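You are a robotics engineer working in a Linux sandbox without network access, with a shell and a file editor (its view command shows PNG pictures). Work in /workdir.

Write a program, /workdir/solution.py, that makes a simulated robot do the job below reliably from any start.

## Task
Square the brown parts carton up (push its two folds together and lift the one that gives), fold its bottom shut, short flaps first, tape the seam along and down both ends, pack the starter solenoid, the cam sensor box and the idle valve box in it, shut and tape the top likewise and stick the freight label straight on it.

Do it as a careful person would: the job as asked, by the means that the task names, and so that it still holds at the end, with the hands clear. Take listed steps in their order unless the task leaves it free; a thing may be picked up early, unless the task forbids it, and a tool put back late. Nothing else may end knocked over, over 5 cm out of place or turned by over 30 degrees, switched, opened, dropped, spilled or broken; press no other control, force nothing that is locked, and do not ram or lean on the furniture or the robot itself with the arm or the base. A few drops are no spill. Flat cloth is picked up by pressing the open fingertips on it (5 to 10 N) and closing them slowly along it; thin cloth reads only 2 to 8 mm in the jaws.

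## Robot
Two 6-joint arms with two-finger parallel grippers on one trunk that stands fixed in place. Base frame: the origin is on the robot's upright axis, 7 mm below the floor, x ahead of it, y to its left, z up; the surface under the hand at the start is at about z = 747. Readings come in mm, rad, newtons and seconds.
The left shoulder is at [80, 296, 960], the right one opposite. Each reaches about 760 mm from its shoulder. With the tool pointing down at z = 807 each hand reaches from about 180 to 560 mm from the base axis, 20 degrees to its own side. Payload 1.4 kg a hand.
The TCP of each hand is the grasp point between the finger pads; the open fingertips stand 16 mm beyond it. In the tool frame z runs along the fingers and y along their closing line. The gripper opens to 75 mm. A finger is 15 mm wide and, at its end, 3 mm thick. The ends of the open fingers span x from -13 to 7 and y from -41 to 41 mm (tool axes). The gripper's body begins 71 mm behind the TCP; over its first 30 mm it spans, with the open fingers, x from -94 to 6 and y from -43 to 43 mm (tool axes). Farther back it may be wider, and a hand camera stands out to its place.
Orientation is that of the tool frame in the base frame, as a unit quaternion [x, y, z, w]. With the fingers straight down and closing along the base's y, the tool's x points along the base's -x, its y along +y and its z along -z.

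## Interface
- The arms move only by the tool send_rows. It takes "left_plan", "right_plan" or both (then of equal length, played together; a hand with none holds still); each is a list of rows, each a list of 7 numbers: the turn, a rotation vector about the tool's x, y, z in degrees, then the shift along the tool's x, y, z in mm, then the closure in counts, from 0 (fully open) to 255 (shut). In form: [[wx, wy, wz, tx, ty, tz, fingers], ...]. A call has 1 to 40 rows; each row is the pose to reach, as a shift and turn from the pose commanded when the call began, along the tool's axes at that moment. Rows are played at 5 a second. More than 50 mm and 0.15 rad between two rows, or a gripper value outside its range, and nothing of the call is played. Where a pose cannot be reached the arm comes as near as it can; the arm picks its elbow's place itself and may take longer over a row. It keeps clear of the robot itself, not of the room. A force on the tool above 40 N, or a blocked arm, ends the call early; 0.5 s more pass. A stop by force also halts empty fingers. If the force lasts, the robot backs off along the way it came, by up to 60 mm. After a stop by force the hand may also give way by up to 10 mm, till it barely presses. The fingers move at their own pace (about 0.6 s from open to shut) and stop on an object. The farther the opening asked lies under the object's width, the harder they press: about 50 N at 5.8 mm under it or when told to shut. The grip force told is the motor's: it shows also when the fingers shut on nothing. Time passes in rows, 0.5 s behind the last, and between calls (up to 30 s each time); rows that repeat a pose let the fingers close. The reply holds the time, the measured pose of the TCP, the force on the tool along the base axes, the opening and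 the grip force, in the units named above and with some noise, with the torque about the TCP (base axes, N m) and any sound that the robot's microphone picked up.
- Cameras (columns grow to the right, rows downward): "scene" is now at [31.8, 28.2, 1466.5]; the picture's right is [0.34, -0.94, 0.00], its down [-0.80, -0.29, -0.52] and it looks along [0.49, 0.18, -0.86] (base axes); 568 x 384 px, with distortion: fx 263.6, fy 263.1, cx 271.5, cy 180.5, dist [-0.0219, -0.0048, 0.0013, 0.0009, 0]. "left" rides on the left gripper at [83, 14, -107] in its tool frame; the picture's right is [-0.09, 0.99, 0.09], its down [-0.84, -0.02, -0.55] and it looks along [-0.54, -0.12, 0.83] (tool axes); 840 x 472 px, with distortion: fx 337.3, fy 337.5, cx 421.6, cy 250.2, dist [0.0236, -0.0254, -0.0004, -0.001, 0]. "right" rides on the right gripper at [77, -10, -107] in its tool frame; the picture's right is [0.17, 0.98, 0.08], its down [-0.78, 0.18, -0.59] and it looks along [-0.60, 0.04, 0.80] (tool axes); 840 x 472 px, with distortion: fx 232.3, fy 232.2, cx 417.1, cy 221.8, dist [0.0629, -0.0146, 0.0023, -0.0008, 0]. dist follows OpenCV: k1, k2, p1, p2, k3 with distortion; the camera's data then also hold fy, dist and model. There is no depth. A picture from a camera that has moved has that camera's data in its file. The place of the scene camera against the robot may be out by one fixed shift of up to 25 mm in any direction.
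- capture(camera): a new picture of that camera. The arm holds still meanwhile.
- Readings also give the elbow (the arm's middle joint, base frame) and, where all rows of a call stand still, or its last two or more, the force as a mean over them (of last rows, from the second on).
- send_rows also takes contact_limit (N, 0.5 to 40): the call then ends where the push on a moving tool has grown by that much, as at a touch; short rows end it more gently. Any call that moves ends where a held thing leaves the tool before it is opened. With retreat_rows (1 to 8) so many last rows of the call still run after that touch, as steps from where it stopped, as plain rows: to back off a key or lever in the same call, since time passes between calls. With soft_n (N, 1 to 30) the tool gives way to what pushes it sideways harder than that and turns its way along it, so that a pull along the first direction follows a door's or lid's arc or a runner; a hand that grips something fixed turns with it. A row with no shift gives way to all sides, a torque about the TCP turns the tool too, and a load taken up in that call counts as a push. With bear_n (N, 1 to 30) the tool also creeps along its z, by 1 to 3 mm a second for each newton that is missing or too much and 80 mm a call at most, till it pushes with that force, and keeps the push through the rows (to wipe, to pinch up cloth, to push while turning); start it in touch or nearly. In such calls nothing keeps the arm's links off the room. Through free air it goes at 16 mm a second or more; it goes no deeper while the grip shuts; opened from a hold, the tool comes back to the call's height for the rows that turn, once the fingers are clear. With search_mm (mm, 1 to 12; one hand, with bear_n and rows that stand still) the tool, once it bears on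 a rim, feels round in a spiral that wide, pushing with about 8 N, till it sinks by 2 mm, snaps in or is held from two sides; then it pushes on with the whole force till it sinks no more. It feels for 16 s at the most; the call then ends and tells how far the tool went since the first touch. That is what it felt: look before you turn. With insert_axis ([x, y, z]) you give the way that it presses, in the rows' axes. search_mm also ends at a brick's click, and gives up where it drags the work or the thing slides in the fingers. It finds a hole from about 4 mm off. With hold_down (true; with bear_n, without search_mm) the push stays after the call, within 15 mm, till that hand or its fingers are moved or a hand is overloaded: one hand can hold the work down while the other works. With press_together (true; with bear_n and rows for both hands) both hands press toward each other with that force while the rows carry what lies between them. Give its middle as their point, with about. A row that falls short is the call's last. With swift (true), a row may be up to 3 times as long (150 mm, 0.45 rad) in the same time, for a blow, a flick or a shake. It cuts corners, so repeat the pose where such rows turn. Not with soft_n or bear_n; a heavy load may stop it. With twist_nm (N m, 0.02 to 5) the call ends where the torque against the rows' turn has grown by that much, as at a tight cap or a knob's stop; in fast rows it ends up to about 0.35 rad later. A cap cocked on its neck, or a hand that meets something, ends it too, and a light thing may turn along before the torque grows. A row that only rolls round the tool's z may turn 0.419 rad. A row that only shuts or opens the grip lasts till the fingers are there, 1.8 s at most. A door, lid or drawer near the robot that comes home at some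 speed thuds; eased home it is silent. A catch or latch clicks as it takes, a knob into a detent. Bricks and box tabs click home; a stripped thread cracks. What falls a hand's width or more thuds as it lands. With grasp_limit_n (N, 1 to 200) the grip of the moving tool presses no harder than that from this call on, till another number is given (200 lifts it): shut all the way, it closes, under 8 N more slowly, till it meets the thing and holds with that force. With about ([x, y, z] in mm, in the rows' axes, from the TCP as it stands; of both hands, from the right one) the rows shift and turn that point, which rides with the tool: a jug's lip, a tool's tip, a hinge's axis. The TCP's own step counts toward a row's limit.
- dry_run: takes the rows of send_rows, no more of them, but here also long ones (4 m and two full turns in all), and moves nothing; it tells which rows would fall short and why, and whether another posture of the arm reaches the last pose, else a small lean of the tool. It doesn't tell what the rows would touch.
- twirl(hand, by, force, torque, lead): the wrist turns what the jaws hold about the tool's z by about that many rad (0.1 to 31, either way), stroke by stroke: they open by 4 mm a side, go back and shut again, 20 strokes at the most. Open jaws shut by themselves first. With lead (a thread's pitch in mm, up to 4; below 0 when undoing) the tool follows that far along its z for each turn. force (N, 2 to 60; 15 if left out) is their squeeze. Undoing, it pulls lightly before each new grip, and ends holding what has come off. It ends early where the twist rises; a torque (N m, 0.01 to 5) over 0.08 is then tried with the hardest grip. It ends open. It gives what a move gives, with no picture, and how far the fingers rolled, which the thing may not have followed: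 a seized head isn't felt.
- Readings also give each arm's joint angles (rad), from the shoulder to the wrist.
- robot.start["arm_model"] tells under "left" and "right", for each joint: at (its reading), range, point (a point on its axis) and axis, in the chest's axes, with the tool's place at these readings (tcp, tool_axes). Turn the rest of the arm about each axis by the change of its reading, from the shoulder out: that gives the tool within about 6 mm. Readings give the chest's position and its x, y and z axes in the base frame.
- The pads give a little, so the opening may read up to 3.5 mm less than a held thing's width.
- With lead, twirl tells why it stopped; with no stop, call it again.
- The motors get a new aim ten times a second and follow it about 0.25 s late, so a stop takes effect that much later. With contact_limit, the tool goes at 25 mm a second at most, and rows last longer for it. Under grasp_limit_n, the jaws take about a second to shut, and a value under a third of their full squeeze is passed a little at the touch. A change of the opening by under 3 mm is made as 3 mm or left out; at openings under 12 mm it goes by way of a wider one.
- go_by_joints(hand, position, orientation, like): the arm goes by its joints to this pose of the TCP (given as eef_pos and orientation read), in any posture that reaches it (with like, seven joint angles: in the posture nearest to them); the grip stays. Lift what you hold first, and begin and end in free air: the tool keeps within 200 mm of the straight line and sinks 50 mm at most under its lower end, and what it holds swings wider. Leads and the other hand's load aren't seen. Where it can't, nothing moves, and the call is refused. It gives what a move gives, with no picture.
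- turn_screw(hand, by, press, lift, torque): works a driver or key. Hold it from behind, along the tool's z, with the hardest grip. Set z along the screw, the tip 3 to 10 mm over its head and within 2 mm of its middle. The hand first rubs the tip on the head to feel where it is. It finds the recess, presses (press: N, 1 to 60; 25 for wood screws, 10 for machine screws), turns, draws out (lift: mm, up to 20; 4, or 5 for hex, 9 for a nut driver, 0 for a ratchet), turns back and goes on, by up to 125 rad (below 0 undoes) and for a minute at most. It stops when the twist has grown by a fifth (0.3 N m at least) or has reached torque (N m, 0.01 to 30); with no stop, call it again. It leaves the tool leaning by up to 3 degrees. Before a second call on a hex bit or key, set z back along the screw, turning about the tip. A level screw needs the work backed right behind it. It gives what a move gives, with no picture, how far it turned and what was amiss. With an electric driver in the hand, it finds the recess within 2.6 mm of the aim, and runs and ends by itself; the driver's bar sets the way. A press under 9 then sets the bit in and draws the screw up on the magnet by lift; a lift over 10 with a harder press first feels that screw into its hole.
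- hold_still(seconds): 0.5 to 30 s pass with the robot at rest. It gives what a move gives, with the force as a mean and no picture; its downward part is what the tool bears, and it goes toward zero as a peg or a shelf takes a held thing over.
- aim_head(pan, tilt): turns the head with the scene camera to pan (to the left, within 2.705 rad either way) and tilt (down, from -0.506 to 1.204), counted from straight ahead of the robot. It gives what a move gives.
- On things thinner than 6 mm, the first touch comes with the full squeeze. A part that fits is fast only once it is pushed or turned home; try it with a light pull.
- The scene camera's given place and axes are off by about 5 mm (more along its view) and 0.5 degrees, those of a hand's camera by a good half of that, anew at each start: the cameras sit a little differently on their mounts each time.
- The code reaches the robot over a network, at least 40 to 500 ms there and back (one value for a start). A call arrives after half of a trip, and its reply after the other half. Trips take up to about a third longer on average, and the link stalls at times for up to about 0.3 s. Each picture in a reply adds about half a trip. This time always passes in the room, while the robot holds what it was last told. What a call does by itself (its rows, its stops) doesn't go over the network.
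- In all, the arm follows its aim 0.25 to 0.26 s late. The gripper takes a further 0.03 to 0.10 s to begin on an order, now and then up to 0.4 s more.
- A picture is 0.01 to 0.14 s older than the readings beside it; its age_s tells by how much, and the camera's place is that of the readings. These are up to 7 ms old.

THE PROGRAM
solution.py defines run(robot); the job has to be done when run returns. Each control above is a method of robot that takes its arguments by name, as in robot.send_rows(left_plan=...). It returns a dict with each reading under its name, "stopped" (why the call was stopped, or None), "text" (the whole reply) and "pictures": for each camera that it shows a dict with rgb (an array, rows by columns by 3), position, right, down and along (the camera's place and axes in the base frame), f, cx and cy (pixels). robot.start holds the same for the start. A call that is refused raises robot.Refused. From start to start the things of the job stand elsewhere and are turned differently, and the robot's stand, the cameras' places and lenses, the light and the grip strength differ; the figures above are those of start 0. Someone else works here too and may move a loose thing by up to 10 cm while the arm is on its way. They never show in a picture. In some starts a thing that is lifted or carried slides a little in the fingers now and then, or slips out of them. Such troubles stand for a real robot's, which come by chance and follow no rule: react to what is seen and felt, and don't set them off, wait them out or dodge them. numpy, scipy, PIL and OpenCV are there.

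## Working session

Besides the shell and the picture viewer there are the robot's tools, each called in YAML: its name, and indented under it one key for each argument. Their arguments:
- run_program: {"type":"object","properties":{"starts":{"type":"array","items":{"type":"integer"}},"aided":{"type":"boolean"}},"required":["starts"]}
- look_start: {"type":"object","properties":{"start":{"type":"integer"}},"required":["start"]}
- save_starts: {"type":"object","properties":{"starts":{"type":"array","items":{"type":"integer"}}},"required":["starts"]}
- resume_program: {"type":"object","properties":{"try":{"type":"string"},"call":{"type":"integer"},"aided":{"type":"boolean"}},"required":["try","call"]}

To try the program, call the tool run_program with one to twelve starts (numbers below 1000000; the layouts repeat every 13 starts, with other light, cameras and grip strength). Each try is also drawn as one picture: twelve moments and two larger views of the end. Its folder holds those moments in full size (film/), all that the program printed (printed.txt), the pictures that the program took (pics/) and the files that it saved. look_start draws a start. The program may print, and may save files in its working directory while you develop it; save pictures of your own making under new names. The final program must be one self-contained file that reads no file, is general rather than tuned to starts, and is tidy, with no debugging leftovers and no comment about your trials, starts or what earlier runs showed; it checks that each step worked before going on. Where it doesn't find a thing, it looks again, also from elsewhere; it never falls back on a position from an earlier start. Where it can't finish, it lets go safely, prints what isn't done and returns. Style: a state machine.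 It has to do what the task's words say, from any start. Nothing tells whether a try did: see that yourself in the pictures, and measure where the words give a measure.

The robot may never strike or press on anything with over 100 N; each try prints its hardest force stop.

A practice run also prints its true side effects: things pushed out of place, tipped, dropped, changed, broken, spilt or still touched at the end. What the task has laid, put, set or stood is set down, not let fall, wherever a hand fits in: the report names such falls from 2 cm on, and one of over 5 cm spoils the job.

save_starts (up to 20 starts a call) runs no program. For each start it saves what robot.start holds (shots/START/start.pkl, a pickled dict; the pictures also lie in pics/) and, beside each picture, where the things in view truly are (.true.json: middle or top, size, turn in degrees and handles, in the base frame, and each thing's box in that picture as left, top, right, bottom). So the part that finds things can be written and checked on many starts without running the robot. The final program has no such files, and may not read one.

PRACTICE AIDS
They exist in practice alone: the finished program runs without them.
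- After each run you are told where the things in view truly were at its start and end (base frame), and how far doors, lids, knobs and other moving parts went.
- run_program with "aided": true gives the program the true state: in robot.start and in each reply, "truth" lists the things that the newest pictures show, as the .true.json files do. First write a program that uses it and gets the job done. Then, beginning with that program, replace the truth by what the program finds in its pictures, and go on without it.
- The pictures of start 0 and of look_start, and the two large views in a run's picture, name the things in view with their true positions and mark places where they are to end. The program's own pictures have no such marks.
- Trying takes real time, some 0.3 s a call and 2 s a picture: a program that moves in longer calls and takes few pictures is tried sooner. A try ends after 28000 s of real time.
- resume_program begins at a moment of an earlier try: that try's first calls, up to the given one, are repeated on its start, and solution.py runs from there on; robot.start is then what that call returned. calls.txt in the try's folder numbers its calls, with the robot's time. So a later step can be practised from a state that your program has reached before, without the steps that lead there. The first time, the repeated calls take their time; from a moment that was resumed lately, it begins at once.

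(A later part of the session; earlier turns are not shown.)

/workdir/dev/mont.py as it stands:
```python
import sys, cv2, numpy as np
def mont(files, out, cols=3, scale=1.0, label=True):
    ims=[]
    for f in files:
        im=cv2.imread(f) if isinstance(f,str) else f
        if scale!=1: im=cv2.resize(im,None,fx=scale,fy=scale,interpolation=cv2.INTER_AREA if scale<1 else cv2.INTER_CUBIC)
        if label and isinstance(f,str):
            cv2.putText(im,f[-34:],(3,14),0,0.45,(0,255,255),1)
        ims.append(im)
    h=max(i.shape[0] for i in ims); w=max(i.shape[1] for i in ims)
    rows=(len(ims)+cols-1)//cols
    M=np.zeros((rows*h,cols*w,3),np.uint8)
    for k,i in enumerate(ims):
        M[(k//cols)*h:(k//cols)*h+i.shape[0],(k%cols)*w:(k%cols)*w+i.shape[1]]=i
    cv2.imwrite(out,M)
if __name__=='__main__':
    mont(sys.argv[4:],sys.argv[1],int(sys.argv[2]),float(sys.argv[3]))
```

```bash
cd /workdir; cat src/job.py
```

```text
class Job:
    """The state machine. A state does one step, checks it, and is entered again after a trouble."""
    STEPS = {"calibrate": "finding the arms' and the cameras' errors",
             "find_things": "finding the things",
             "make_room": "making room round the carton",
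             "square": "squaring the carton up",
             "stand": "standing the carton bottom up",
             "fold_bottom_short": "folding the short bottom flaps",
             "fold_bottom_long": "folding the long bottom flaps",
             "tape_bottom": "taping the bottom",
             "turn_over": "turning the carton over",
             "pack": "packing the parts",
             "fold_top_short": "folding the short top flaps",
             "fold_top_long": "folding the long top flaps",
             "tape_top": "taping the top",
             "stick_label": "sticking the label on",
             "put_gun_back": "putting the tape gun back"}
    TRIES = 5

    def __init__(self, robot):
        self.rig, self.troubles = Rig(robot), (Failed, robot.Refused)
        self.state, self.tries = "calibrate", 0
        self.gun, self.feeder, self.parts, self.packed = Gun(), Feeder(), new_parts(), []
        self.carton = self.before = self.gun_home = self.label = None
        self.bottom_brightness = -np.inf

    def look(self, *others):
        return relook(self.rig, self.carton, *others)

    def work(self, action, *args):
        """Does something to the carton, and makes sure by a look that it has taken."""
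        self.before = self.carton.at(self.carton.K)
        action(self.rig, self.carton, *args)
        if self.look(self.before):
            raise Failed("the carton looks as it did before")

    def settle(self, move, rooms, poses, enough=12):
        """Moves the carton, in as many goes as it takes, to one of the poses at which rooms(carton) are wide."""
        for go in range(6):
            room = min(rooms(self.carton))
            if room > enough:
                return
            goal, best = roomiest(poses, lambda K: rooms(self.carton.at(K)), 16)
            if room > max(min(best - 2, enough) - 2 * go, 0):
                return
            move(self.rig, self.carton, goal)
            self.look()
        raise Failed("the carton does not come to where the hands can work on it")

    def poses_round(self, middle, *offsets):
        return [self.carton.placed(*place) for place in places_round(vec(*middle), *offsets)]

    def find(self, thing):
        if not seek_all_over(self.rig, thing):
            raise Failed(f"the {thing.name} is nowhere to be seen")

    def calibrate(self):
        self.rig.swing(**PARK)
        self.rig.robot.aim_head(pan=-0.1, tilt=1.05)
        calibrate(self.rig)
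        self.rig.room = fixtures(self.rig.table)
        return "find_things"

    def find_things(self):
        rig = self.rig
        sight = survey(rig)
        seek(rig, Leaflet(), *sight)
        if not seek(rig, self.gun, *sight):
            self.find(self.gun)
        self.carton, self.gun_home = find_flat_carton(rig, *sight), self.gun.P
        for thing in (self.feeder, *self.parts[::-1]):
            if not seek(rig, thing, *sight):
                self.find(thing)
        return "make_room"

    def make_room(self):
        rig, gun = self.rig, self.gun
        stand = gun_stand(rig, gun)
        for _ in range(3):
            if apart(gun.P, stand) > 30:
                move_gun(rig, gun, stand)
        park(rig)
        for part in self.parts:
            if box_gap(moved(part.P, part.balls()), self.carton.boxes()) < 30:
                restage(rig, part, part.grasp(0, 0))
        self.look()
        return "square"

    def look_at_walls(self):
        self.look(*[opened(self.rig, front_of(self.carton), angle) for angle in (2, 25, 45, 65, 86)])

    def square(self):
        rig, carton = self.rig, self.carton
        if self.tries:
            self.look_at_walls()
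        if carton.square < 10:
            shifts = places_round(np.zeros(3), range(-100, 101, 20), range(-140, 101, 20), range(-40, 41, 8))
            self.settle(drag, squaring_rooms(rig, carton), [carton.shifted(*shift) for shift in shifts])
        if carton.square < 70:
            square_up(rig, carton)
            self.look_at_walls()
        if carton.square < 70:
            raise Failed("the carton has not stayed open")
        return "stand"

    def stand(self):
        rig, carton = self.rig, self.carton
        if carton.K[2, 2] < 0.5:
            goals, clear = standing_places(rig), min(footing(rig, carton.boxes()) - 5, 0)
            self.settle(drag, lambda there: (footing(rig, there.boxes()) - clear, carry_plan(rig, there, goals)[0]),
                        [carton.K @ pose(along * UP) for along in (-40, 40, -70, 70, -100)], 0)
            self.work(carry, *goals)
        return "fold_bottom_short"

    def bend_short(self, end, side):
        """After a trouble, one long flap or the other is held out of the short one's way."""
        if self.carton.flaps(end)[side] < 15:
            self.work(bend, end, side, LONG_SIDES[self.tries % 2] if self.tries else None)

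    def fold_bottom_short(self):
        for side in SHORT_SIDES:
            self.bend_short(BOTTOM, side)
            if self.carton.bottom[side] < 70:
                self.work(tuck, side)
        return "fold_bottom_long"

    def ready_for_tape(self, end, move, enough=12):
        poses = self.poses_round((480, -105, 144), range(-60, 61, 20), range(-60, 61, 20), range(-8, 9, 4))
        self.settle(move, lambda there: taping_rooms(self.rig, there, end), poses, enough)

    def fold_long(self, end, move):
        for side in sorted(LONG_SIDES, key=lambda side: -self.carton.flaps(end)[side]):
            if self.carton.flaps(end).min() < 15:
                self.ready_for_tape(end, move)
            if self.carton.flaps(end)[side] < 15:
                self.work(bend, end, side)
            press_shut(self.rig, self.carton, end, side)
            self.look()

    def fold_bottom_long(self):
        self.fold_long(BOTTOM, carry)
        return "tape_bottom"

    def tape(self, end):
        rig, gun, carton = self.rig, self.gun, self.carton
        if self.tries:
            self.find(gun)
        for _ in range(3):
            if taping_grasp_room(rig, gun.P) < 6:
                move_gun(rig, gun, gun_stand(rig, gun))
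        self.ready_for_tape(end, tow if carton.flaps(end).min() < 60 else drag, 3)
        self.before = carton.at(carton.K)
        tape(rig, carton, gun, end)
        self.look()
        if seam_gapes(rig, carton):
            carton.flaps(end)[1::2] = rest_angle(89)
            raise Failed("the tape does not hold the flaps shut")

    def tape_bottom(self):
        self.tape(BOTTOM)
        return "turn_over"

    def stands_open(self):
        """The carton's outline is the same both ways up, but its inside is much darker than its taped bottom."""
        rig, carton = self.rig, self.carton
        if abs(carton.K[2, 2]) < 0.5:
            return False
        brightness = upper_brightness(rig, carton)
        self.bottom_brightness = max(self.bottom_brightness, brightness)
        if (brightness < self.bottom_brightness - 0.5) != (carton.K[2, 2] < 0):
            carton.become(rig, carton.at(carton.K @ pose(-FLAP * UP) @ turn(Y, 180)))
        return carton.K[2, 2] < 0

    def turn_over(self):
        rig, carton = self.rig, self.carton
        if self.stands_open():
            return "pack"
        if carton.K[2, 2] > 0.5:
            poses = self.poses_round((395, -75, -5), range(-40, 21, 20), range(-80, 41, 20), (-10, 0, 10))
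            self.settle(drag, lambda there: rolling_rooms(rig, there, self.parts), poses)
        Ks, ways, room = roll_choices(rig, carton)
        if room <= 0:
            raise Failed("the hands have no room to turn the carton over")
        self.before = carton.at(Ks[len(Ks) // 2 * (carton.K[2, 2] > 0.5)])
        roll_over(rig, carton, Ks, ways)
        self.look(self.before)
        if not self.stands_open():
            raise Failed("the carton has slipped from the fingers")
        return "pack"

    def pack(self):
        rig = self.rig
        if len(self.packed) == len(self.parts):
            return "fold_top_short"
        part = self.parts[len(self.packed)]
        if self.tries and not part.seen_close:
            self.find(part)
        poses = self.poses_round((395, -75, -5), range(-40, 21, 20), range(-60, 41, 20), (-10, 0, 10))
        self.settle(tow, lambda there: packing_rooms(rig, there, self.parts[len(self.packed):]), poses, 5)

        def plan(takes):
            return way_in(rig, self.carton, part, self.packed, takes)

        G, way, room = plan(lambda G: pick_room(rig, part, part.P, G)[0])
        if pick_room(rig, part, part.P, G[None])[0][0] < 12 or room < 4:
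            wanted, _, best = plan(lambda G: np.full(len(G), 99))
            if pick_room(rig, part, part.P, wanted[None])[0][0] < 12:
                restage(rig, part, wanted)
                G, way, room = plan(lambda G: pick_room(rig, part, part.P, G)[0])
        if room < -6:
            raise Failed(f"the {part.name} has no way into the carton")
        put_in(rig, self.carton, part, G, way)
        self.packed.append(part)
        self.look()
        return "pack"

    def fold_top_short(self):
        rig, carton = self.rig, self.carton
        if carton.top[1::2].max() < 15:
            poses = self.poses_round((445, -105, -75), range(-40, 41, 20), range(-60, 41, 20), (-10, 0, 5))
            self.settle(tow, lambda there: latching_rooms(rig, there), poses)
            for side in SHORT_SIDES:
                self.bend_short(TOP, side)
                if carton.top[side] < 45:
                    self.work(push_down, TOP, side)
            self.work(latch)
        return "fold_top_long"

    def fold_top_long(self):
        self.fold_long(TOP, tow)
        return "tape_top"

    def tape_top(self):
        self.tape(TOP)
        return "stick_label"

    def stick_label(self):
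        if self.label is None:
            if self.tries:
                self.find(self.feeder)
            self.label = lay_label(self.rig, self.carton, self.feeder)
        self.look()
        rub_label(self.rig, self.label)
        self.look()
        return "put_gun_back"

    def put_gun_back(self):
        rig, gun = self.rig, self.gun
        for _ in range(3):
            if apart(gun.P, self.gun_home) > 30:
                move_gun(rig, gun, self.gun_home)
        park(rig)
        self.find(gun)
        if np.linalg.norm((gun.P - self.gun_home)[:3, 3]) > 30 or apart(gun.P, self.gun_home) > 90:
            raise Failed("the tape gun does not lie as it did")
        return "done"

    def withdraw(self):
        """Sets down what the hands hold, lets go, and parks the arms."""
        rig = self.rig
        rig.grip(rows=6, **{hand: arm.grip for hand, arm in rig.arms.items()})
        for hand, arm in rig.arms.items():
            if arm.seat is not None and rig.opening(hand) > 1.2:
                seat = arm.seat
                if apart(rig.tool(hand), seat) > 70:
                    travel(rig, hand, pose(45 * UP) @ seat, skip=("carton",) * (arm.weight == 0))
                rig.move(speed=60, rest=2, **{hand: seat})
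            arm.take()
            if np.abs(rig.joints(hand) - PARK[hand]).max() > 0.1:
                rig.grip(options={"grasp_limit_n": 200}, **{hand: closure(rig.opening(hand) + 20)})
                back_off(rig, hand)
            for thing in rig.things.values():
                if thing.name not in rig.room and hand == thing.hand:
                    thing.lay(rig, thing.P)
            park(rig, hand)

    def step(self):
        """Runs the present state once. False when it has failed too often."""
        try:
            if self.tries and self.carton is not None:
                self.withdraw()
                self.look(*[self.before] * (self.before is not None))
            self.state, self.tries, self.before = getattr(self, self.state)(), 0, None
        except self.troubles as trouble:
            print(f"Trouble in {self.STEPS[self.state]}: {trouble}.")
            self.tries += 1
        return self.tries < self.TRIES

    def run(self):
        while self.state != "done":
            if not self.step():
                return self.give_up()
        print("The carton is packed, taped and labelled.")

    def give_up(self):
        try:
            self.withdraw()
        except self.troubles as trouble:
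            print(f"The hands could not be drawn clear: {trouble}.")
        print("Not done: " + ", ".join(list(self.STEPS.values())[list(self.STEPS).index(self.state):]) + ".")


def run(robot):
    Job(robot).run()
```

```bash
cd /workdir; cat src/plan.py src/rig.py
```

```text
OTHER = {"left": "right", "right": "left"}
ASIDE = (rot(UP, np.arange(0, 360, 2))[:, None] @ rot(Y, (0, 15, 30, 50)) @ X).reshape(-1, 3).T


def fixtures(table):
    """The bench, the robot's own shelf and mast, and the room on the left in which the rack stands, as boxes."""
    return {"bench": [(pose([600, 0, table - 100]), (1200, 2400, 200))],
            "robot": [(pose([-50, 0, 800]), (400, 824, 204)), (pose([-20, 0, 1200]), (140, 140, 700))],
            "rack": [(pose([0, 760, 1000]), (960, 400, 2000)), (pose([0, 660, 1000]), (270, 400, 2000))]}


def tool_balls(arm, width=None):
    return np.vstack([hand_balls(75 * (1 - arm.grip / 255) if width is None else width), arm.held])


def clearance(rig, hand, q, skip=(), width=None):
    """How far the arm, at each of the postures q, stays from the room and from the other arm."""
    arm, other = rig.arms[hand], rig.arms[OTHER[hand]]
    balls = arm_balls(arm, q, tool_balls(arm, width))
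    gap = box_gap(balls, [box for name, boxes in rig.room.items() if name not in skip for box in boxes])
    if "arm" in skip:
        return gap
    return np.minimum(gap, ball_gap(balls, arm_balls(other, rig.joints(other.hand), tool_balls(other))))


def leeway(rig, hand, ways, skip=(), width=None):
    """For each way (a series of tool poses) the least room to spare: mm of clearance, or 0.01 rad in a joint."""
    q, margin = rig.arms[hand].joints(ways)
    for posture in rig.arms[hand].shunned:
        margin = np.minimum(margin, 3 * np.abs(q - posture).max(-1) - 0.3)
    spare = 100 * margin.min(-1)
    good = np.flatnonzero(spare > 0)
    for part in np.array_split(good, 1 + len(good) * q.shape[1] // 1500):
        if len(part):
            spare[part] = np.minimum(spare[part], clearance(rig, hand, q[part], skip, width).min(-1))
    return spare


def handiest(rig, ways, width, room, complaint, liking=0.0, hands=HANDS, skip=("carton", "arm")):
    """The hand and the way that leave most room, no way counting for more than its own `room`."""
    spare = np.array([np.minimum(leeway(rig, hand, ways, skip, width), room) for hand in hands])
    if spare.max() <= 0:
        raise Failed(complaint)
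    hand, way = np.unravel_index(np.argmax(np.where(spare > 0, spare + liking, -1e9)), spare.shape)
    return hands[hand], ways[way]


def swept(rig, hand, ways, width):
    """The balls of an arm along each of these ways."""
    return arm_balls(rig.arms[hand], rig.arms[hand].joints(ways)[0], hand_balls(width))


def route(rig, hand, goal, skip, width):
    """Postures that lead the arm to `goal` clear of the room: straight if it can, else by one or two detours."""
    start, chance = rig.joints(hand), np.random.default_rng(0)
    ends = clearance(rig, hand, np.array([start, goal]), skip, width)

    def clear(q, berth):
        wanted = np.minimum(ends[0] - 3 + berth * np.abs(q - start).max(1), ends[1] - 3 + berth * np.abs(q - goal).max(1))
        return clearance(rig, hand, q, skip, width) >= np.minimum(wanted, berth)

    def free(a, b, berth):
        q = np.linspace(a, b, 8 + int(25 * np.abs(b - a).max()))
        return clear(q[3::5], berth).all() and clear(q, berth).all()

    def length(*way):
        return np.linalg.norm(np.diff([start, *way, goal], axis=0), axis=1).sum()

    for berth, count in ((22, 150), (20, 500), (14, 500), (8, 800)):
        if free(start, goal, berth):
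            return [goal]
        stops = start + chance.choice([0, 0.3, 0.5, 0.7, 1, 0, 1], (count, 1)) * (goal - start)
        stops += chance.uniform(0.1, 0.8, (count, 1)) * (0.6 * chance.normal(size=(count, 6)) - vec(0, 1, 0, 0, 0, 0))
        stops = np.clip(stops, JOINT_LO + 0.15, JOINT_HI - 0.15)
        firsts, lasts = [], []
        for q in sorted(stops[clear(stops, berth)], key=length):
            first, last = free(start, q, berth), free(q, goal, berth)
            if first and last:
                return [q, goal]
            firsts, lasts = firsts + [q] * int(first), lasts + [q] * int(last)
        pairs = [(a, b) for a in firsts for b in lasts]
        for a, b in sorted((pairs[k] for k in chance.permutation(len(pairs))[:600]), key=lambda pair: length(*pair)):
            if free(a, b, berth):
                return [a, b, goal]
    raise Failed(f"the {hand} arm finds no clear way")


def travel(rig, hand, goal, grip=None, skip=(), rest=1):
    """Takes a hand through free air to a tool pose or a posture."""
    arm = rig.arms[hand]
    if goal.ndim == 2:
        goal, margin = arm.joints(goal)
        if margin < -0.03:
            raise Failed(f"a pose is out of the {hand} hand's reach")
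    grip = arm.grip if grip is None else grip
    way = route(rig, hand, goal, skip, 75 * (1 - grip / 255))
    rig.swing(rest=rest, grips={hand: grip}, **{hand: way})


def descend(rig, hand, T):
    """Lowers an open hand on to a thing."""
    rig.move(speed=55, rest=2, **{hand: [pose(45 * UP) @ T, T]})
    if (rig.tool(hand) - T)[2, 3] > 14:
        rig.arms[hand].shun(T)
        rig.move(**{hand: pose(60 * UP) @ T})
        raise Failed(f"something is in the {hand} hand's way")


def park(rig, *hands):
    for hand in hands or HANDS:
        if np.abs(rig.joints(hand) - PARK[hand]).max() > 0.1:
            travel(rig, hand, PARK[hand])
        if rig.arms[hand].adrift:
            rig.anchor(hand)


def footing(rig, boxes, skip=("carton",)):
    """How far these boxes, as one body, stay beside or above everything on the bench."""
    own = (corners(boxes) @ ASIDE).max(0)
    return min(((corners([box]) @ ASIDE).min(0) - own).max()
               for name, others in rig.room.items() if name not in ("bench", *skip) for box in others)


def roomiest(choices, rooms, enough):
    """The first choice for which all that rooms(choice) yields is enough, or else the best; and its room."""
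    best = (-np.inf, None)
    for choice in choices:
        least = np.inf
        for room in rooms(choice):
            least = min(least, room)
            if least <= best[0]:
                break
        else:
            best = (least, choice)
        if best[0] >= enough:
            break
    return best[1], best[0]


def places_round(middle, *offsets):
    """All sums of a middle (x, y, yaw) and its three lists of offsets, the nearest first."""
    steps = np.stack(np.meshgrid(*offsets), -1).reshape(-1, 3)
    return middle + steps[np.argsort(np.linalg.norm(steps * [1, 1, 2.5], axis=1), kind="stable")]


def attitudes(direction, spread, step=12.0, rolls=20):
    """Tool attitudes, at every roll, whose fingers point within `spread` degrees of a direction."""
    R = frame(direction, np.cross(direction, [0.31, 0.17, 0.9]) + 1e-3 * Y)
    leans = [rot(rot(UP, a) @ X, lean) for lean in np.arange(0, spread + 1e-6, step)
             for a in np.linspace(0, 360, max(1, round(360 * sind(lean) / step)), endpoint=False)]
    return (R @ np.array(leans)[:, None] @ rot(UP, np.arange(0, 360, rolls))).reshape(-1, 3, 3)


def back_off(rig, hand):
    """Draws a hand out of wherever it is, by the first way that the arm can go."""
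    T, homeward = rig.tool(hand), unit((fk(hand, PARK[hand]) - rig.tool(hand))[:3, 3])
    for first in (-45 * T[:3, 2], 30 * UP, 30 * homeward):
        for then in (50 * UP, 25 * UP + 25 * homeward, 0 * UP):
            way = np.array([T, pose(first) @ T, pose(first + then) @ T])
            if rig.margin(hand, way).min() > -0.02 and first[2] > -5:
                return rig.move(speed=80, **{hand: list(way)})
class Failed(Exception):
    """A step of the job cannot be finished."""


class Slipped(Failed):
    """What the fingers held has left them."""


OPEN, SHUT = 0, 255
STIFFNESS = vec(80, 80, 80, 10, 10, 10)
PARK = {"left": vec(-0.45, 0.2, 1.5, 1.35, 1.57, 0.0), "right": vec(-1.15, 0.2, 1.5, 1.35, 1.57, -0.6)}


def closure(width):
    return 255 * (1 - min(max(width, 0.0), 75.0) / 75.0)


def apart(A, B):
    """How far two poses lie apart in mm, a turn counting as its arc at a third of a metre."""
    return max(np.linalg.norm(A[:3, 3] - B[:3, 3]), 330 * np.linalg.norm(rotvec(A[:3, :3].T @ B[:3, :3])))


def tip_at(point, R, tip=(0, 0, 16)):
    """The tool pose that puts a point of the tool, by default the fingertips, at `point`."""
    return pose(point - R @ np.asarray(tip, float), R)


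def pushing(T, force, at=None):
    arm = np.zeros(3) if at is None else (at - T[:3, 3]) / 1000
    return T, np.r_[force, np.cross(arm, force)]


class Arm:
    """One arm: its calibration (joint offsets, base and camera mount) and its last command."""

    def __init__(self, hand, start):
        self.hand = hand
        self.error = np.zeros(18)
        self.command = pose_of(start, hand)
        self.mount = inv(self.command) @ View(start["pictures"][hand]).T
        self.grip, self.adrift, self.shunned = OPEN, False, ()
        self.load = np.zeros(6)
        self.lead = np.zeros(6)
        self.take()

    def take(self, balls=np.zeros((0, 4)), weight=0.0, middle=np.zeros(3), seat=None):
        """Notes what the hand holds: balls round it, its weight and its centre of mass, all in the tool's axes,
        and a pose of the tool at which it can be set down."""
        self.held, self.weight, self.middle, self.seat = balls, weight, middle, seat

    def lead_for(self, q, load=np.zeros(6)):
        """How far the soft joints' command has to lead for the hand to bear what it holds and to exert `load`."""
        torque = (torques(self.hand, q, load[:3], moment=load[3:])
                  + torques(self.hand, q, self.weight * UP, apply(fk(self.hand, q), self.middle)))
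        return np.clip(q + torque / STIFFNESS, JOINT_LO, JOINT_HI) - q

    def base(self, error):
        foot = pose([60, 300 * SIDE[self.hand], SHOULDER_Z - 40])
        return foot @ small_pose(error[6:12]) @ inv(foot)

    def tool(self, q, error=None):
        error = self.error if error is None else error
        return self.base(error) @ fk(self.hand, q + np.radians(error[:6]))

    def camera(self, q, error=None):
        error = self.error if error is None else error
        return self.tool(q, error) @ self.mount @ small_pose(error[12:])

    def joints(self, T):
        return ik(self.hand, inv(self.base(self.error)) @ T, np.radians(self.error[:6]))

    def aim(self):
        return self.tool(ik(self.hand, self.command)[0] - self.lead)

    def shun(self, T):
        """Notes a pose that the hand did not get to, so that later plans keep away from it."""
        self.shunned += (self.joints(T)[0],)


class Rig:
    """Moves both arms in calibrated coordinates, takes calibrated pictures and keeps what is known of the room."""

    def __init__(self, robot):
        self.robot = robot
        self.reading = robot.start
        self.arms = {h: Arm(h, robot.start) for h in HANDS}
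        self.scene_error = np.zeros(6)
        self.table = 742.0
        self.outline = self.card_seen = None
        self.room, self.things, self.heard = {}, {}, []

    def joints(self, hand):
        return ik(hand, pose_of(self.reading, hand))[0]

    def tool(self, hand):
        return self.arms[hand].tool(self.joints(hand))

    def aim(self, hand):
        return self.arms[hand].aim()

    def opening(self, hand):
        return self.reading[hand + "_opening"]

    def margin(self, hand, T):
        return self.arms[hand].joints(T)[1]

    def raw_view(self, camera):
        return View(self.robot.capture(camera=camera)["pictures"][camera])

    def scene_pose(self, T, error):
        return pose(T[:3, 3] + error[:3], small_pose(error)[:3, :3] @ T[:3, :3])

    def look(self, camera="scene"):
        view = self.raw_view(camera)
        if camera == "scene":
            view.T = self.scene_pose(view.T, self.scene_error)
        else:
            arm = self.arms[camera]
            view.T = arm.camera(ik(camera, view.T @ inv(arm.mount))[0])
        return view

    def in_short_rows(self, paths):
        rows = [{h: ik(h, self.arms[h].command)[0] for h in paths}]
        for goal in zip(*paths.values()):
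            last, goal = rows[-1], dict(zip(paths, goal))
            length = max(apart(fk(h, last[h]), fk(h, goal[h])) for h in paths)
            count = 1 if length < 47 else math.ceil(length / 35)
            rows += [{h: last[h] + (goal[h] - last[h]) * k / count for h in paths} for k in range(1, count + 1)]
        return {h: [row[h] for row in rows[1:]] for h in paths}

    def play(self, paths, grips=None, **options):
        """Plays lists of joint readings, one a row."""
        for hand, grip in (grips or {}).items():
            self.arms[hand].grip = grip
        paths, self.heard = self.in_short_rows(paths), []
        count = len(next(iter(paths.values())))
        size = math.ceil(count / math.ceil(count / 40))
        for first in range(0, count, size):
            plans = {}
            for hand, path in paths.items():
                arm = self.arms[hand]
                steps = [inv(arm.command) @ fk(hand, q) for q in path[first:first + size]]
                plans[hand + "_plan"] = [
                    [*np.degrees(rotvec(D[:3, :3])).tolist(), *D[:3, 3].tolist(), float(arm.grip)] for D in steps]
            self.reading = self.robot.send_rows(**plans, **options)
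            self.heard += [sound for line in self.reading["text"].splitlines() if line.startswith("heard:")
                           for sound in line[6:].replace(",", " ").split()]
            self.check_arrival({hand: path[first:first + size][-1] for hand, path in paths.items()})

    def check_arrival(self, goals):
        stopped, short = self.reading["stopped"], False
        for hand, arm in self.arms.items():
            missed = False
            if hand in goals:
                arm.command = fk(hand, goals[hand])
                if f"{hand} hand out of reach" in self.reading["text"]:
                    arm.adrift, missed = True, apart(self.tool(hand), arm.aim()) > 15
            if missed:
                arm.shun(arm.aim())
            if stopped or missed:
                arm.command, arm.adrift, short = pose_of(self.reading, hand), True, True
                arm.load, arm.lead = np.zeros(6), arm.lead_for(self.joints(hand))
        if stopped:
            raise (Slipped if "left the tool" in stopped else Failed)(f"a move ended early, {stopped.split(';')[0]}")
        if short:
            raise Failed("a move fell short")

    def move(self, speed=150.0, rest=1, grips=None, options=None, **ways):
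        """Straight lines through each hand's tool poses, in step. A pose may come with the push to exert there."""
        ways = {h: [k if isinstance(k, tuple) else (k, np.zeros(6)) for k in (w if isinstance(w, list) else [w])]
                for h, w in ways.items()}
        last = {h: (self.aim(h), self.arms[h].load) for h in ways}
        paths, leads = {h: [] for h in ways}, {}
        for k in range(max(map(len, ways.values()))):
            goal = {h: w[min(k, len(w) - 1)] for h, w in ways.items()}
            length = max(apart(last[h][0], goal[h][0]) + 6 * np.linalg.norm((goal[h][1] - last[h][1])[:3])
                         + 30 * np.linalg.norm((goal[h][1] - last[h][1])[3:]) for h in ways)
            count = max(1, math.ceil(length / (speed / 5)))
            for h in ways:
                for s in np.arange(1, count + 1) / count:
                    T, load = blend(last[h][0], goal[h][0], s), (1 - s) * last[h][1] + s * goal[h][1]
                    q, margin = self.arms[h].joints(T)
                    if margin < -0.03:
                        raise Failed(f"a pose is out of the {h} hand's reach")
                    leads[h] = self.arms[h].lead_for(q, load)
                    paths[h].append(q + leads[h])
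            last = goal
        for h in ways:
            self.arms[h].load, self.arms[h].lead = last[h][1], leads[h]
        self.play({h: p + p[-1:] * rest for h, p in paths.items()}, grips, **(options or {}))

    def swing(self, rest=1, grips=None, step=44.0, **goals):
        """Joint-space moves through the joint readings or tool poses given for each hand."""
        paths = {}
        for hand, way in goals.items():
            arm = self.arms[hand]
            last, paths[hand] = ik(hand, arm.command)[0], []
            for goal in [way] if isinstance(way, np.ndarray) else way:
                if goal.ndim == 2:
                    goal, margin = arm.joints(goal)
                    if margin < -0.03:
                        raise Failed(f"a pose is out of the {hand} hand's reach")
                arm.load, arm.lead = np.zeros(6), arm.lead_for(goal)
                goal = goal + arm.lead
                probe = [fk(hand, q) for q in np.linspace(last, goal, 13)]
                rate = max(apart(a, b) for a, b in zip(probe, probe[1:]))
                paths[hand] += list(np.linspace(last, goal, max(1, math.ceil(12 * rate / step)) + 1)[1:])
                last = goal
        count = max(map(len, paths.values())) + rest
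        self.play({h: p + p[-1:] * (count - len(p)) for h, p in paths.items()}, grips)

    def anchor(self, hand):
        """Rows count from the last command, which a stop leaves unknown; this commands a known pose again."""
        arm = self.arms[hand]
        with suppress(self.robot.Refused):
            self.reading = self.robot.go_by_joints(hand=hand, position=arm.command[:3, 3].tolist(),
                                                   orientation=Rot.from_matrix(arm.command[:3, :3]).as_quat().tolist())
            arm.adrift = False

    def grip(self, rows=4, options=None, **grips):
        paths = {h: [ik(h, self.arms[h].command)[0]] * rows for h in grips}
        self.play(paths, grips, **(options or {}))
```

```bash
cd /workdir; cat src/find.py; cat dev/pre.py; cat dev/f.sh
```

```text
BROWN, RED, BLUE, YELLOW, BRASS = (0.2, 0.3), (0.5, 0.03), (-0.22, -0.27), (0.17, 0.65), (0.08, 0.25)
ROLLER, ROLLER_RADIUS = vec(149, -51, 0), 12.5
LABEL, FEEDER, OVERHANG = vec(114, 76, 0.4), vec(118, 120, 75), 24.0


class Thing:
    """Something on the bench: its pose P, `level` above the bench, and its scale against the nominal size.

    Each kind tells its colour, its solids of that colour, the marks that find it and the boxes that it fills."""
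    area, yaws, least, stretch, overhang = (190, 760, -300, 520), range(0, 360, 10), 0.8, 1e-3, 400
    hand, middle = "left", np.zeros(3)

    def __init__(self, name, colour, level):
        self.name, self.colour, self.level = name, colour, level
        self.P, self.scale, self.plainness, self.seen_close = None, 1.0, 1.0, False

    def paint(self, shades):
        return likeness(shades, self.colour)

    def shape(self, P, scale):
        return [apply(P, scale * solid) for solid in self.solids]

    def presence(self, view, likely):
        """How much of the thing's place shows its colour; NaN if the place is hidden."""
        inside = likely[silhouette(view, self.shape(self.P, self.scale)) > 0]
        return np.nanmean(inside) if np.isfinite(inside).sum() > 0.3 * len(inside) else np.nan

    def guess(self, rig, view, shades, hidden):
        """The score of the likeliest place on the bench, its x, y and yaw, and the map of the thing's colour."""
        own = np.where(hidden | off_bench(rig, view, self.overhang), 0, self.paint(shades)).astype(np.float32)
        dark, bare = (np.where(hidden, blank, image).astype(np.float32)
                      for image, blank in ((darkness(shades), 0), (bareness(shades), 0.6)))
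        return *search(view, rig.table, self.area, self.yaws, self.marks(own, dark, bare)), own

    def locate(self, rig, view, shades, hidden):
        """Looks for the thing all over the bench, but not at the hidden pixels. False if it is not there."""
        score, (x, y, yaw), own = self.guess(rig, view, shades, hidden)
        if score < self.least:
            return False
        self.P = pose([x, y, rig.table + self.scale * self.level], rot(UP, yaw))
        own[hidden] = np.nan
        self.fit(rig, view, shades, own, 0.3, (5, 3, 2))
        self.plainness = self.presence(view, own)
        self.lay(rig, self.P)
        return True

    def lay(self, rig, P):
        self.P, rig.things[self.name], rig.room[self.name] = P, self, self.boxes(P)

    def hold(self, rig, hand, G):
        """Notes that a hand has taken the thing off the bench, with the tool at G in the thing's axes."""
        rig.room.pop(self.name, None)
        rig.arms[hand].take(moved(inv(G), self.balls()), self.weight, apply(inv(G), self.middle), self.P @ G)

    def confirm(self, rig, camera):
        """Takes a last look before the thing is gripped, and corrects its pose by that."""
        view = rig.look(camera)
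        shades = against_bench(view, rig.table, *self.P[:2, 3], 170)
        own = np.where(hidden_by_arms(rig, view), np.nan, self.paint(shades)).astype(np.float32)
        self.seen_close = self.fit(rig, view, shades, own, 0.55, (5, 3, 2) if camera == "scene" else (16, 9, 5, 2.5))
        self.lay(rig, self.P)
        if self.presence(view, own) < (0.35 if self.seen_close else 0.6) * self.plainness:
            self.seen_close = False
            raise Failed(f"the {self.name} is no longer where it was")

    def fit(self, rig, view, shades, own, least, reaches):
        """Sets the thing where the picture shows its outline, if at least that share of the outline fits."""
        def placed(x):
            scale = 1 + np.clip(x[3], -0.12, 0.12)
            return pose([*(self.P[:2, 3] + x[:2]), rig.table + scale * self.level], rot(UP, x[2]) @ self.P[:3, :3]), scale

        x, share = self.match(view, shades, own, placed, [vec(0, 0, yaw, 0) for yaw in self.turns], reaches)
        if share >= least:
            self.P, self.scale = placed(x)
        return share >= least

    def match(self, view, shades, own, placed, starts, reaches):
        return max((fit_outline([(view, own)], lambda x: self.shape(*placed(x)), start, (10, 10, 12, self.stretch), reaches)
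                    for start in starts), key=lambda fit: fit[1], default=(None, 0))


class Part(Thing):
    """A thing to pack, with the squeeze that it takes, about what it weighs and how deep it is gripped."""
    stretch, turns, overhang = 0.04, (0, -25, 25, 55, 90, -55), 60

    def __init__(self, name, colour, size, squeeze, weight, bite):
        super().__init__(name, colour, size[2] / 2)
        self.nominal, self.squeeze, self.weight, self.bite = vec(*size), squeeze, weight, bite
        self.solids = box_edges([(np.eye(4), self.nominal)])

    @property
    def size(self):
        return self.scale * self.nominal

    @property
    def gape(self):
        return min(self.size[1] + 24, 75)

    def marks(self, own, dark, bare):
        length, width, height = self.nominal
        around = rim(0, 0, height / 2, length + 50, width + 50)
        return [(own, 1, patch(0, 0, height / 2, length - 10, width - 10)), (own, -0.5, around), (bare, 0.5, around)]

    def boxes(self, P):
        return [(P, self.size)]

    def balls(self):
        return outline_balls(self.boxes(np.eye(4)), 0.0)

    def grasp(self, along, tilt, lean=0.0, deeper=0.0):
        place = np.multiply.outer(along, X) + np.multiply.outer((self.size[2] / 2 - self.bite) * (1 - deeper), UP)
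        return pose(place, rot(X, lean) @ rot(Y, tilt) @ frame(-UP, -Y))


class Solenoid(Part):
    """A brass can between a dark flange and a black cap, x pointing toward the cap."""
    turns, least, overhang = range(0, 360, 30), 1.2, -5

    def __init__(self):
        super().__init__("starter solenoid", BRASS, (98, 46, 46), 30, 4.5, 20)
        self.solids = [drum_edges(turn(Y, 90), 22, 50)]

    def match(self, view, shades, own, placed, starts, reaches):
        drums = ((-38, 7, 16, -0.3), (0, 22, 50, 1), (31, 20, 12, -1))
        pieces = [(drum_edges(pose(x * X) @ turn(Y, 90), radius, length)[:48, 0], tone) for x, radius, length, tone in drums]
        pieces.append((CORNERS * (5, 50, 46) - 27.5 * X, -1))

        def drawn(x):
            P, scale = placed(x)
            eye = apply(inv(P), view.T[:3, 3])[0]
            return [(apply(P, scale * points), tone)
                    for points, tone in sorted(pieces, key=lambda piece: -np.abs(piece[0][:, 0] - eye).min())]

        x, edges = fit_drawing(view, shades, own, apply(self.P, CORNERS * (130, 130, 50)), drawn, starts, (7, 7, 14, 0.02))
        return x, 1.6 * edges

    def marks(self, own, dark, bare):
        around = rim(0, 0, 23, 130, 84)
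        return [(own, 1, patch(0, 0, 23, 40, 36, 10)), (dark, 0.4, patch(33, 0, 23, 0, 30, 8)),
                (dark, 0.15, patch(-32, 0, 23, 0, 44, 11)), (own, -0.3, around), (bare, 0.6, around)]


class Gun(Thing):
    """The tape gun on its side, x pointing from its handle to its roller."""
    area, yaws, turns, least = (130, 850, -720, -160), range(0, 360, 6), (0,), 0.75
    hand, weight, middle = "right", 4.4, vec(22, -5, -3)

    @staticmethod
    def balls():
        return np.array([[x, -16, 0, 17] for x in range(-135, -20, 22)]
                        + [[43.5 + 30 * cosd(a), 10.5 + 30 * sind(a), 0, 28] for a in range(0, 360, 45)]
                        + [[-141, -16, 0, 20], [105, -30, 0, 22], [*ROLLER, ROLLER_RADIUS]], float)

    def __init__(self):
        super().__init__("gun", RED, 29.0)
        self.solids = [drum_edges(pose([43.5, 10.5, 26]), 36.7, 0.1), *box_edges([(pose([-81, -16, 0]), (133, 22, 28))])]

    def marks(self, own, dark, bare):
        return [(own, 0.8, patch(43.5, 10.5, 55, 50, 50, 12)), (own, -0.4, rim(43.5, 10.5, 55, 88, 88)),
                (own, 0.6, patch(-75, -16, 37, 110, 0, 10)), (own, -0.3, rim(-95, -16, 33, 140, 70))]

    def boxes(self, P):
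        return [(P @ pose([-82, -16, 0]), (134, 24, 40)), (P @ pose([43.5, 10.5, -2]), (109, 109, 54)),
                (P @ pose([125, -35, -2]), (74, 58, 54))]


class Feeder(Thing):
    """The dark feeder; P is the middle of the white label on it, x pointing away from the label's free end."""
    area, yaws, turns, least = (350, 860, -200, 520), range(-70, 71, 5), (0,), 0.3

    def __init__(self):
        super().__init__("feeder", None, FEEDER[2] + 1)
        self.solids = box_edges([(np.eye(4), LABEL)])

    def paint(self, shades):
        return np.clip(1.4 * shades[..., 2] + 0.2, 0, 1)

    def marks(self, own, dark, bare):
        margin = np.vstack([patch(30, 50, 75, 90, 0), patch(30, -50, 75, 90, 0), patch(71, 0, 75, 0, 70)])
        return [(own * bare, 1, patch(0, 0, 76, 104, 64)), (own, -1, margin)]

    def boxes(self, P):
        return [(P @ pose([OVERHANG + (FEEDER[0] - LABEL[0]) / 2, 0, -1 - FEEDER[2] / 2]), FEEDER),
                (P @ pose(-self.level / 2 * UP), LABEL + self.level * UP)]


class Leaflet(Thing):
    """The leaning board, known by its rows of brown drawings; P is the middle of its front foot."""
    area, yaws, turns, least = (450, 900, -600, 120), range(-51, 40, 3), (), 0.25

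    def __init__(self):
        super().__init__("leaflet", None, 0.0)
        self.solids = box_edges(self.boxes(np.eye(4)))

    def paint(self, shades):
        return np.clip(shades @ vec(0.7, 0.7, -0.7), 0, 1.5).astype(np.float32)

    def marks(self, own, dark, bare):
        marks = []
        for z, drawings, gaps in ((52, (-125, -68, 85, 125), (-165, -28, 45, 168)), (136, (-45, 52, 150), (-143, 2, 104, 192)),
                                  (211, (-143, -45, 52, 150), (-93, 3, 102))):
            marks += [(own, sign / 3, np.array([[0.36 * z, y, z] for y in ys])) for sign, ys in ((1, drawings), (-1, gaps))]
        return marks + [(own, 0.2, patch(4, 0, 10, 0, 380, 40)), (own, -0.2, patch(-10, 0, 0, 0, 380, 40))]

    def boxes(self, P):
        return [(P @ turn(Y, 20) @ pose([20, 0, 141]), (40, 420, 282))]


def new_parts():
    """The parts, in the order in which they are packed."""
    return [Solenoid(), Part("cam sensor box", BLUE, (100, 45, 40), 12, 1.2, 11),
            Part("idle valve box", YELLOW, (75, 55, 50), 12, 1.5, 9)]


def on_bench(rig, x, y):
    """How far a point lies inside the bench's outline."""
    return cv2.pointPolygonTest(rig.outline, (float(x), float(y)), True)


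def off_bench(rig, view, margin):
    corners = rig.outline[:, 0]
    corners = corners + margin * np.sign(corners - corners.mean(0))
    rim_points = np.concatenate([np.linspace(a, b, 12) for a, b in zip(corners, np.roll(corners, 1, 0))])
    return silhouette(view, [np.column_stack([rim_points, np.full(len(rim_points), rig.table)])]) == 0


def covered(rig, view, names):
    """The pixels behind the things of those names."""
    return silhouette(view, [apply(T, CORNERS * np.add(size, 6)) for name in names for T, size in rig.room.get(name, ())]) > 0


def survey(rig):
    """A picture of the whole bench, its tones, and the pixels that the arms hide."""
    view = rig.look()
    return view, against_bench(view, rig.table, 500, -100, 300), hidden_by_arms(rig, view)


def seek(rig, thing, view, shades, arms):
    others = [name for name in (*rig.things, "carton") if name != thing.name]
    return thing.locate(rig, view, shades, arms | covered(rig, view, others))


def look_down_on(rig, hand, x, y):
    """Like `survey`, but of one part of the bench and by a hand's camera."""
    mount = rig.arms[hand].mount
    sight, aims = mount[:3, :3] @ unit((0, -0.36, 1)), attitudes(-UP, 61, 12, 20)
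    tools = tip_at(vec(x, y, rig.table), aims @ frame(sight, Y).T, mount[:3, 3] + 400 * sight)
    _, (T,) = handiest(rig, tools[:, None], 75, np.minimum(tools[:, 2, 3] - rig.table - 110, 25),
                       "a part of the bench cannot be looked at", -60 * aims[:, 2, 2], (hand,), ())
    travel(rig, hand, T, OPEN, rest=3)
    view = rig.look(hand)
    return view, against_bench(view, rig.table, x, y, 200), hidden_by_arms(rig, view)


def seek_all_over(rig, thing):
    """Looks for a thing with the head, and then spot by spot with a hand's camera, the likeliest spot first."""
    sight = survey(rig)
    found = seek(rig, thing, *sight)
    likeliest = thing.guess(rig, *sight)[1][:2]
    near, far, right, left = thing.area
    spots = patch((near + far) / 2, (right + left) / 2, 0, far - near - 200, left - right - 200, 200)[:, :2]
    for spot in sorted([likeliest, *spots], key=lambda spot: np.linalg.norm(spot - likeliest)):
        with suppress(Failed):
            found = found or (seek(rig, thing, *look_down_on(rig, thing.hand, *spot))
                              and seek(rig, thing, *look_down_on(rig, thing.hand, *thing.P[:2, 3])))
    park(rig)
    return found


def card_map(rig, view, shades, arms):
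    return view, np.where(arms | covered(rig, view, rig.things), np.nan, likeness(shades, BROWN)).astype(np.float32)


def fit_carton(found, carton):
    """The carton as the map shows it, and the share of its outline that fits."""
    flaps = np.r_[carton.bottom, carton.top]
    skew = 0 if carton.square < 5 or carton.bottom.min() > 80 else 8 if carton.bottom.max() < 15 else 3
    spread = np.r_[25, 25, 8, skew, 5 * ((flaps > 15) & (flaps < 80))]
    free = spread > 0

    def changed(x):
        d = np.zeros(12)
        d[free] = x
        rise = WIDTH / 2 * abs(carton.K[2, 1]) * (sind(carton.square + d[3]) - sind(carton.square))
        return Carton(pose(rise * UP) @ carton.shifted(*d[:3]), carton.square + d[3], carton.bottom + d[4:8], carton.top + d[8:])

    x, share = fit_outline([found], lambda x: box_edges(changed(x).boxes()), np.zeros(free.sum()), spread[free])
    return changed(x), share


def search_carton(rig, found, carton, reach, swing):
    """The carton shifted and turned to where most of it is card-coloured."""
    (x, y, z), (view, likely) = carton.K[:3, 3], found
    boxes = carton.boxes(pose([0, 0, z - rig.table], carton.K[:3, :3]))
    points = outline_balls([(T, 0.9 * np.array(size)) for T, size in boxes])[::2, :3]
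    points[:, 2] = 12 * np.round(points[:, 2] / 12)
    marks = [(np.nan_to_num(likely, nan=0.3), np.mean(points[:, 2] == level), points[points[:, 2] == level])
             for level in np.unique(points[:, 2])]
    _, place = search(view, rig.table, (x - reach, x + reach, y - reach, y + reach), range(-swing, swing + 1, 4), marks)
    return carton.at(carton.shifted(*(place - [x, y, 0])))


def find_flat_carton(rig, view, shades, arms):
    """The flat carton, searched for on the bench before the robot, its bottom flaps toward the robot."""
    found = card_map(rig, view, shades, arms)
    carton = search_carton(rig, found, opened(rig, (450, -80, -90), 2), 240, 60)
    for _ in range(2):
        carton, share = fit_carton(found, carton)
    if share < 0.5:
        raise Failed("the flat carton is nowhere to be seen")
    carton.become(rig, carton)
    rig.card_seen = found[1]
    return carton


def relook(rig, carton, *others):
    """Parks the arms and brings the carton and the things up to date. Of other shapes that the carton may have,
    the one that fits best is taken; gives its number, 0 for the expected one."""
    park(rig)
    view, shades, arms = sight = survey(rig)
    found = card_map(rig, *sight)
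    fits = [fit_carton(found, shape) for shape in (carton, *others)]
    if max(share for _, share in fits) < 0.7:
        wide = [fit_carton(found, search_carton(rig, found, shape, 200, 48)) for shape in (carton, *others)]
        fits = [max(pair, key=lambda fit: fit[1]) for pair in zip(fits, wide)]
    fits = [fit_carton(found, shape) for shape, _ in fits]
    best = int(np.argmax([share + 0.05 * (k == 0) for k, (_, share) in enumerate(fits)]))
    if fits[best][1] < 0.5:
        raise Failed("the carton does not look as it should")
    carton.become(rig, fits[best][0])
    rig.card_seen = found[1]
    for thing in list(rig.things.values()):
        likely = np.where(arms | covered(rig, view, ["carton"]), np.nan, thing.paint(shades))
        if thing.turns and thing.presence(view, likely) < 0.75 * thing.plainness:
            seek(rig, thing, *sight)
    return best


def reach_for_carton(rig, hand, T, grip):
    """Takes a hand to a pose by the carton, and makes sure that the carton has stayed where it was meanwhile."""
    travel(rig, hand, T, grip, rest=0)
    view, likely = card_map(rig, *survey(rig))
    near = cv2.dilate(covered(rig, view, ["carton"]).astype(np.uint8), np.ones((41, 41))) > 0
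    fresh = (likely > 0.75) & (rig.card_seen < 0.25) & near & ~covered(rig, view, ["carton"])
    if cv2.erode(fresh.astype(np.uint8), np.ones((3, 3))).sum() > 40:
        raise Failed("the carton is no longer where it was")
import os,json,glob,sys,time
for _f in ['src/'+m for m in 'lib0 vis0 rig calib model plan see find fold tape turn pack top label job'.split()]: exec(compile(open(f'/workdir/{_f}.py').read(),f'/workdir/{_f}.py','exec'))
_w=open('/workdir/dev/wrap.py').read()
exec(compile(_w if 'WRAP' in globals() else _w.split("@around(Rig,'play')")[0],'/workdir/dev/wrap.py','exec'))
sys.path.insert(0,'/workdir/dev')
from mont import mont
LAY=pickle.load(open('/workdir/dev/lay.pkl','rb')); LS=[0,1,2,3,4,5,6,7,9,10,11,12]
def load(f):
    d=json.load(open(f[:-4]+'.json')); d['rgb']=cv2.imread(f)[...,::-1]; return View(d)
def loadsnap(f):
    v=View.__new__(View); v.__dict__.update(pickle.load(open(f[:-4]+'.pkl','rb'))); v.rgb=cv2.imread(f)[...,::-1].copy(); return v
def overlay(view,solids,scale=2,col=(0,255,255),im=None):
    if im is None: im=cv2.resize(view.rgb[...,::-1],None,fx=scale,fy=scale,interpolation=cv2.INTER_CUBIC)
    for p in view.project(np.concatenate(solids)[:,0]): cv2.circle(im,tuple(np.round((p+.5)*scale-.5).astype(int).tolist()),int(scale>2),col,-1)
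    return im
def world(s):
    """job with things found from the data run 078"""
    d=pickle.load(open(f'/workdir/runs/078_start{s}/ck_cal.pkl','rb'))
    class R: start=pickle.load(open('/workdir/shots/8/start.pkl','rb')); Refused=KeyboardInterrupt
    job=Job(R); rig=job.rig
    for h in HANDS: rig.arms[h].__dict__.update(d['rig']['arms'][h])
    for k in ('reading','scene_error','table'): setattr(rig,k,d['rig'][k])
    rig.room=fixtures(rig.table)
    p=np.concatenate(pickle.load(open('/workdir/dev/inl.pkl','rb'))[s]); p=p[cKDTree(p).query_ball_point(p,35,return_length=True)>=5][:,:2]+rig.scene_error[:2]; rig.outline=cv2.convexHull(p.astype(np.float32))
    v=loadsnap(glob.glob(f'/workdir/runs/078_start{s}/s_*_m.png')[0]); rig.look=lambda camera='scene':v
    job.state=job.find_things(); del rig.look
    return job
def rundir(r,s=None): return sorted(glob.glob(f'/workdir/runs/{r:03d}_start{"*" if s is None else s}'))[0]
def at(r,s,n):
    """job and view at call n of a run"""
    D=rundir(r,s); d=loads(open((glob.glob(f'{D}/v_{n:03d}.pkl')+glob.glob(f'{D}/ck_{n:03d}.pkl'))[0],'rb').read()); job=d['job']; job.truth=d['truth']; v=None
    if hasattr(job.rig,'last_view'):
        cam,T=job.rig.last_view; ns=sorted(int(f[-7:-4]) for f in glob.glob(f'{D}/v_*.pkl')); pics=sorted(glob.glob(f'{D}/pics/*.png'))
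        v=load(pics[ns.index(n)-len(ns)]); v.T=T; job.rig.look=lambda camera='scene':v
    return job,job.rig,v
def P3(P): return I([*P[:2,3],heading(P[:3,0])])
_world=world
def world(s): return loads(open('/workdir/runs/079_start8/ck_046.pkl','rb').read())['job'] if s==8 else _world(s)
f () 
{ 
    awk -v a=$2 -v b=$3 '{n=$1; if(n=="!!"||n=="=="||n=="NOTE")n=$2; if(n+0>=a&&n+0<=b)print}' runs/$1/moves.txt | cut -c1-170
}
```

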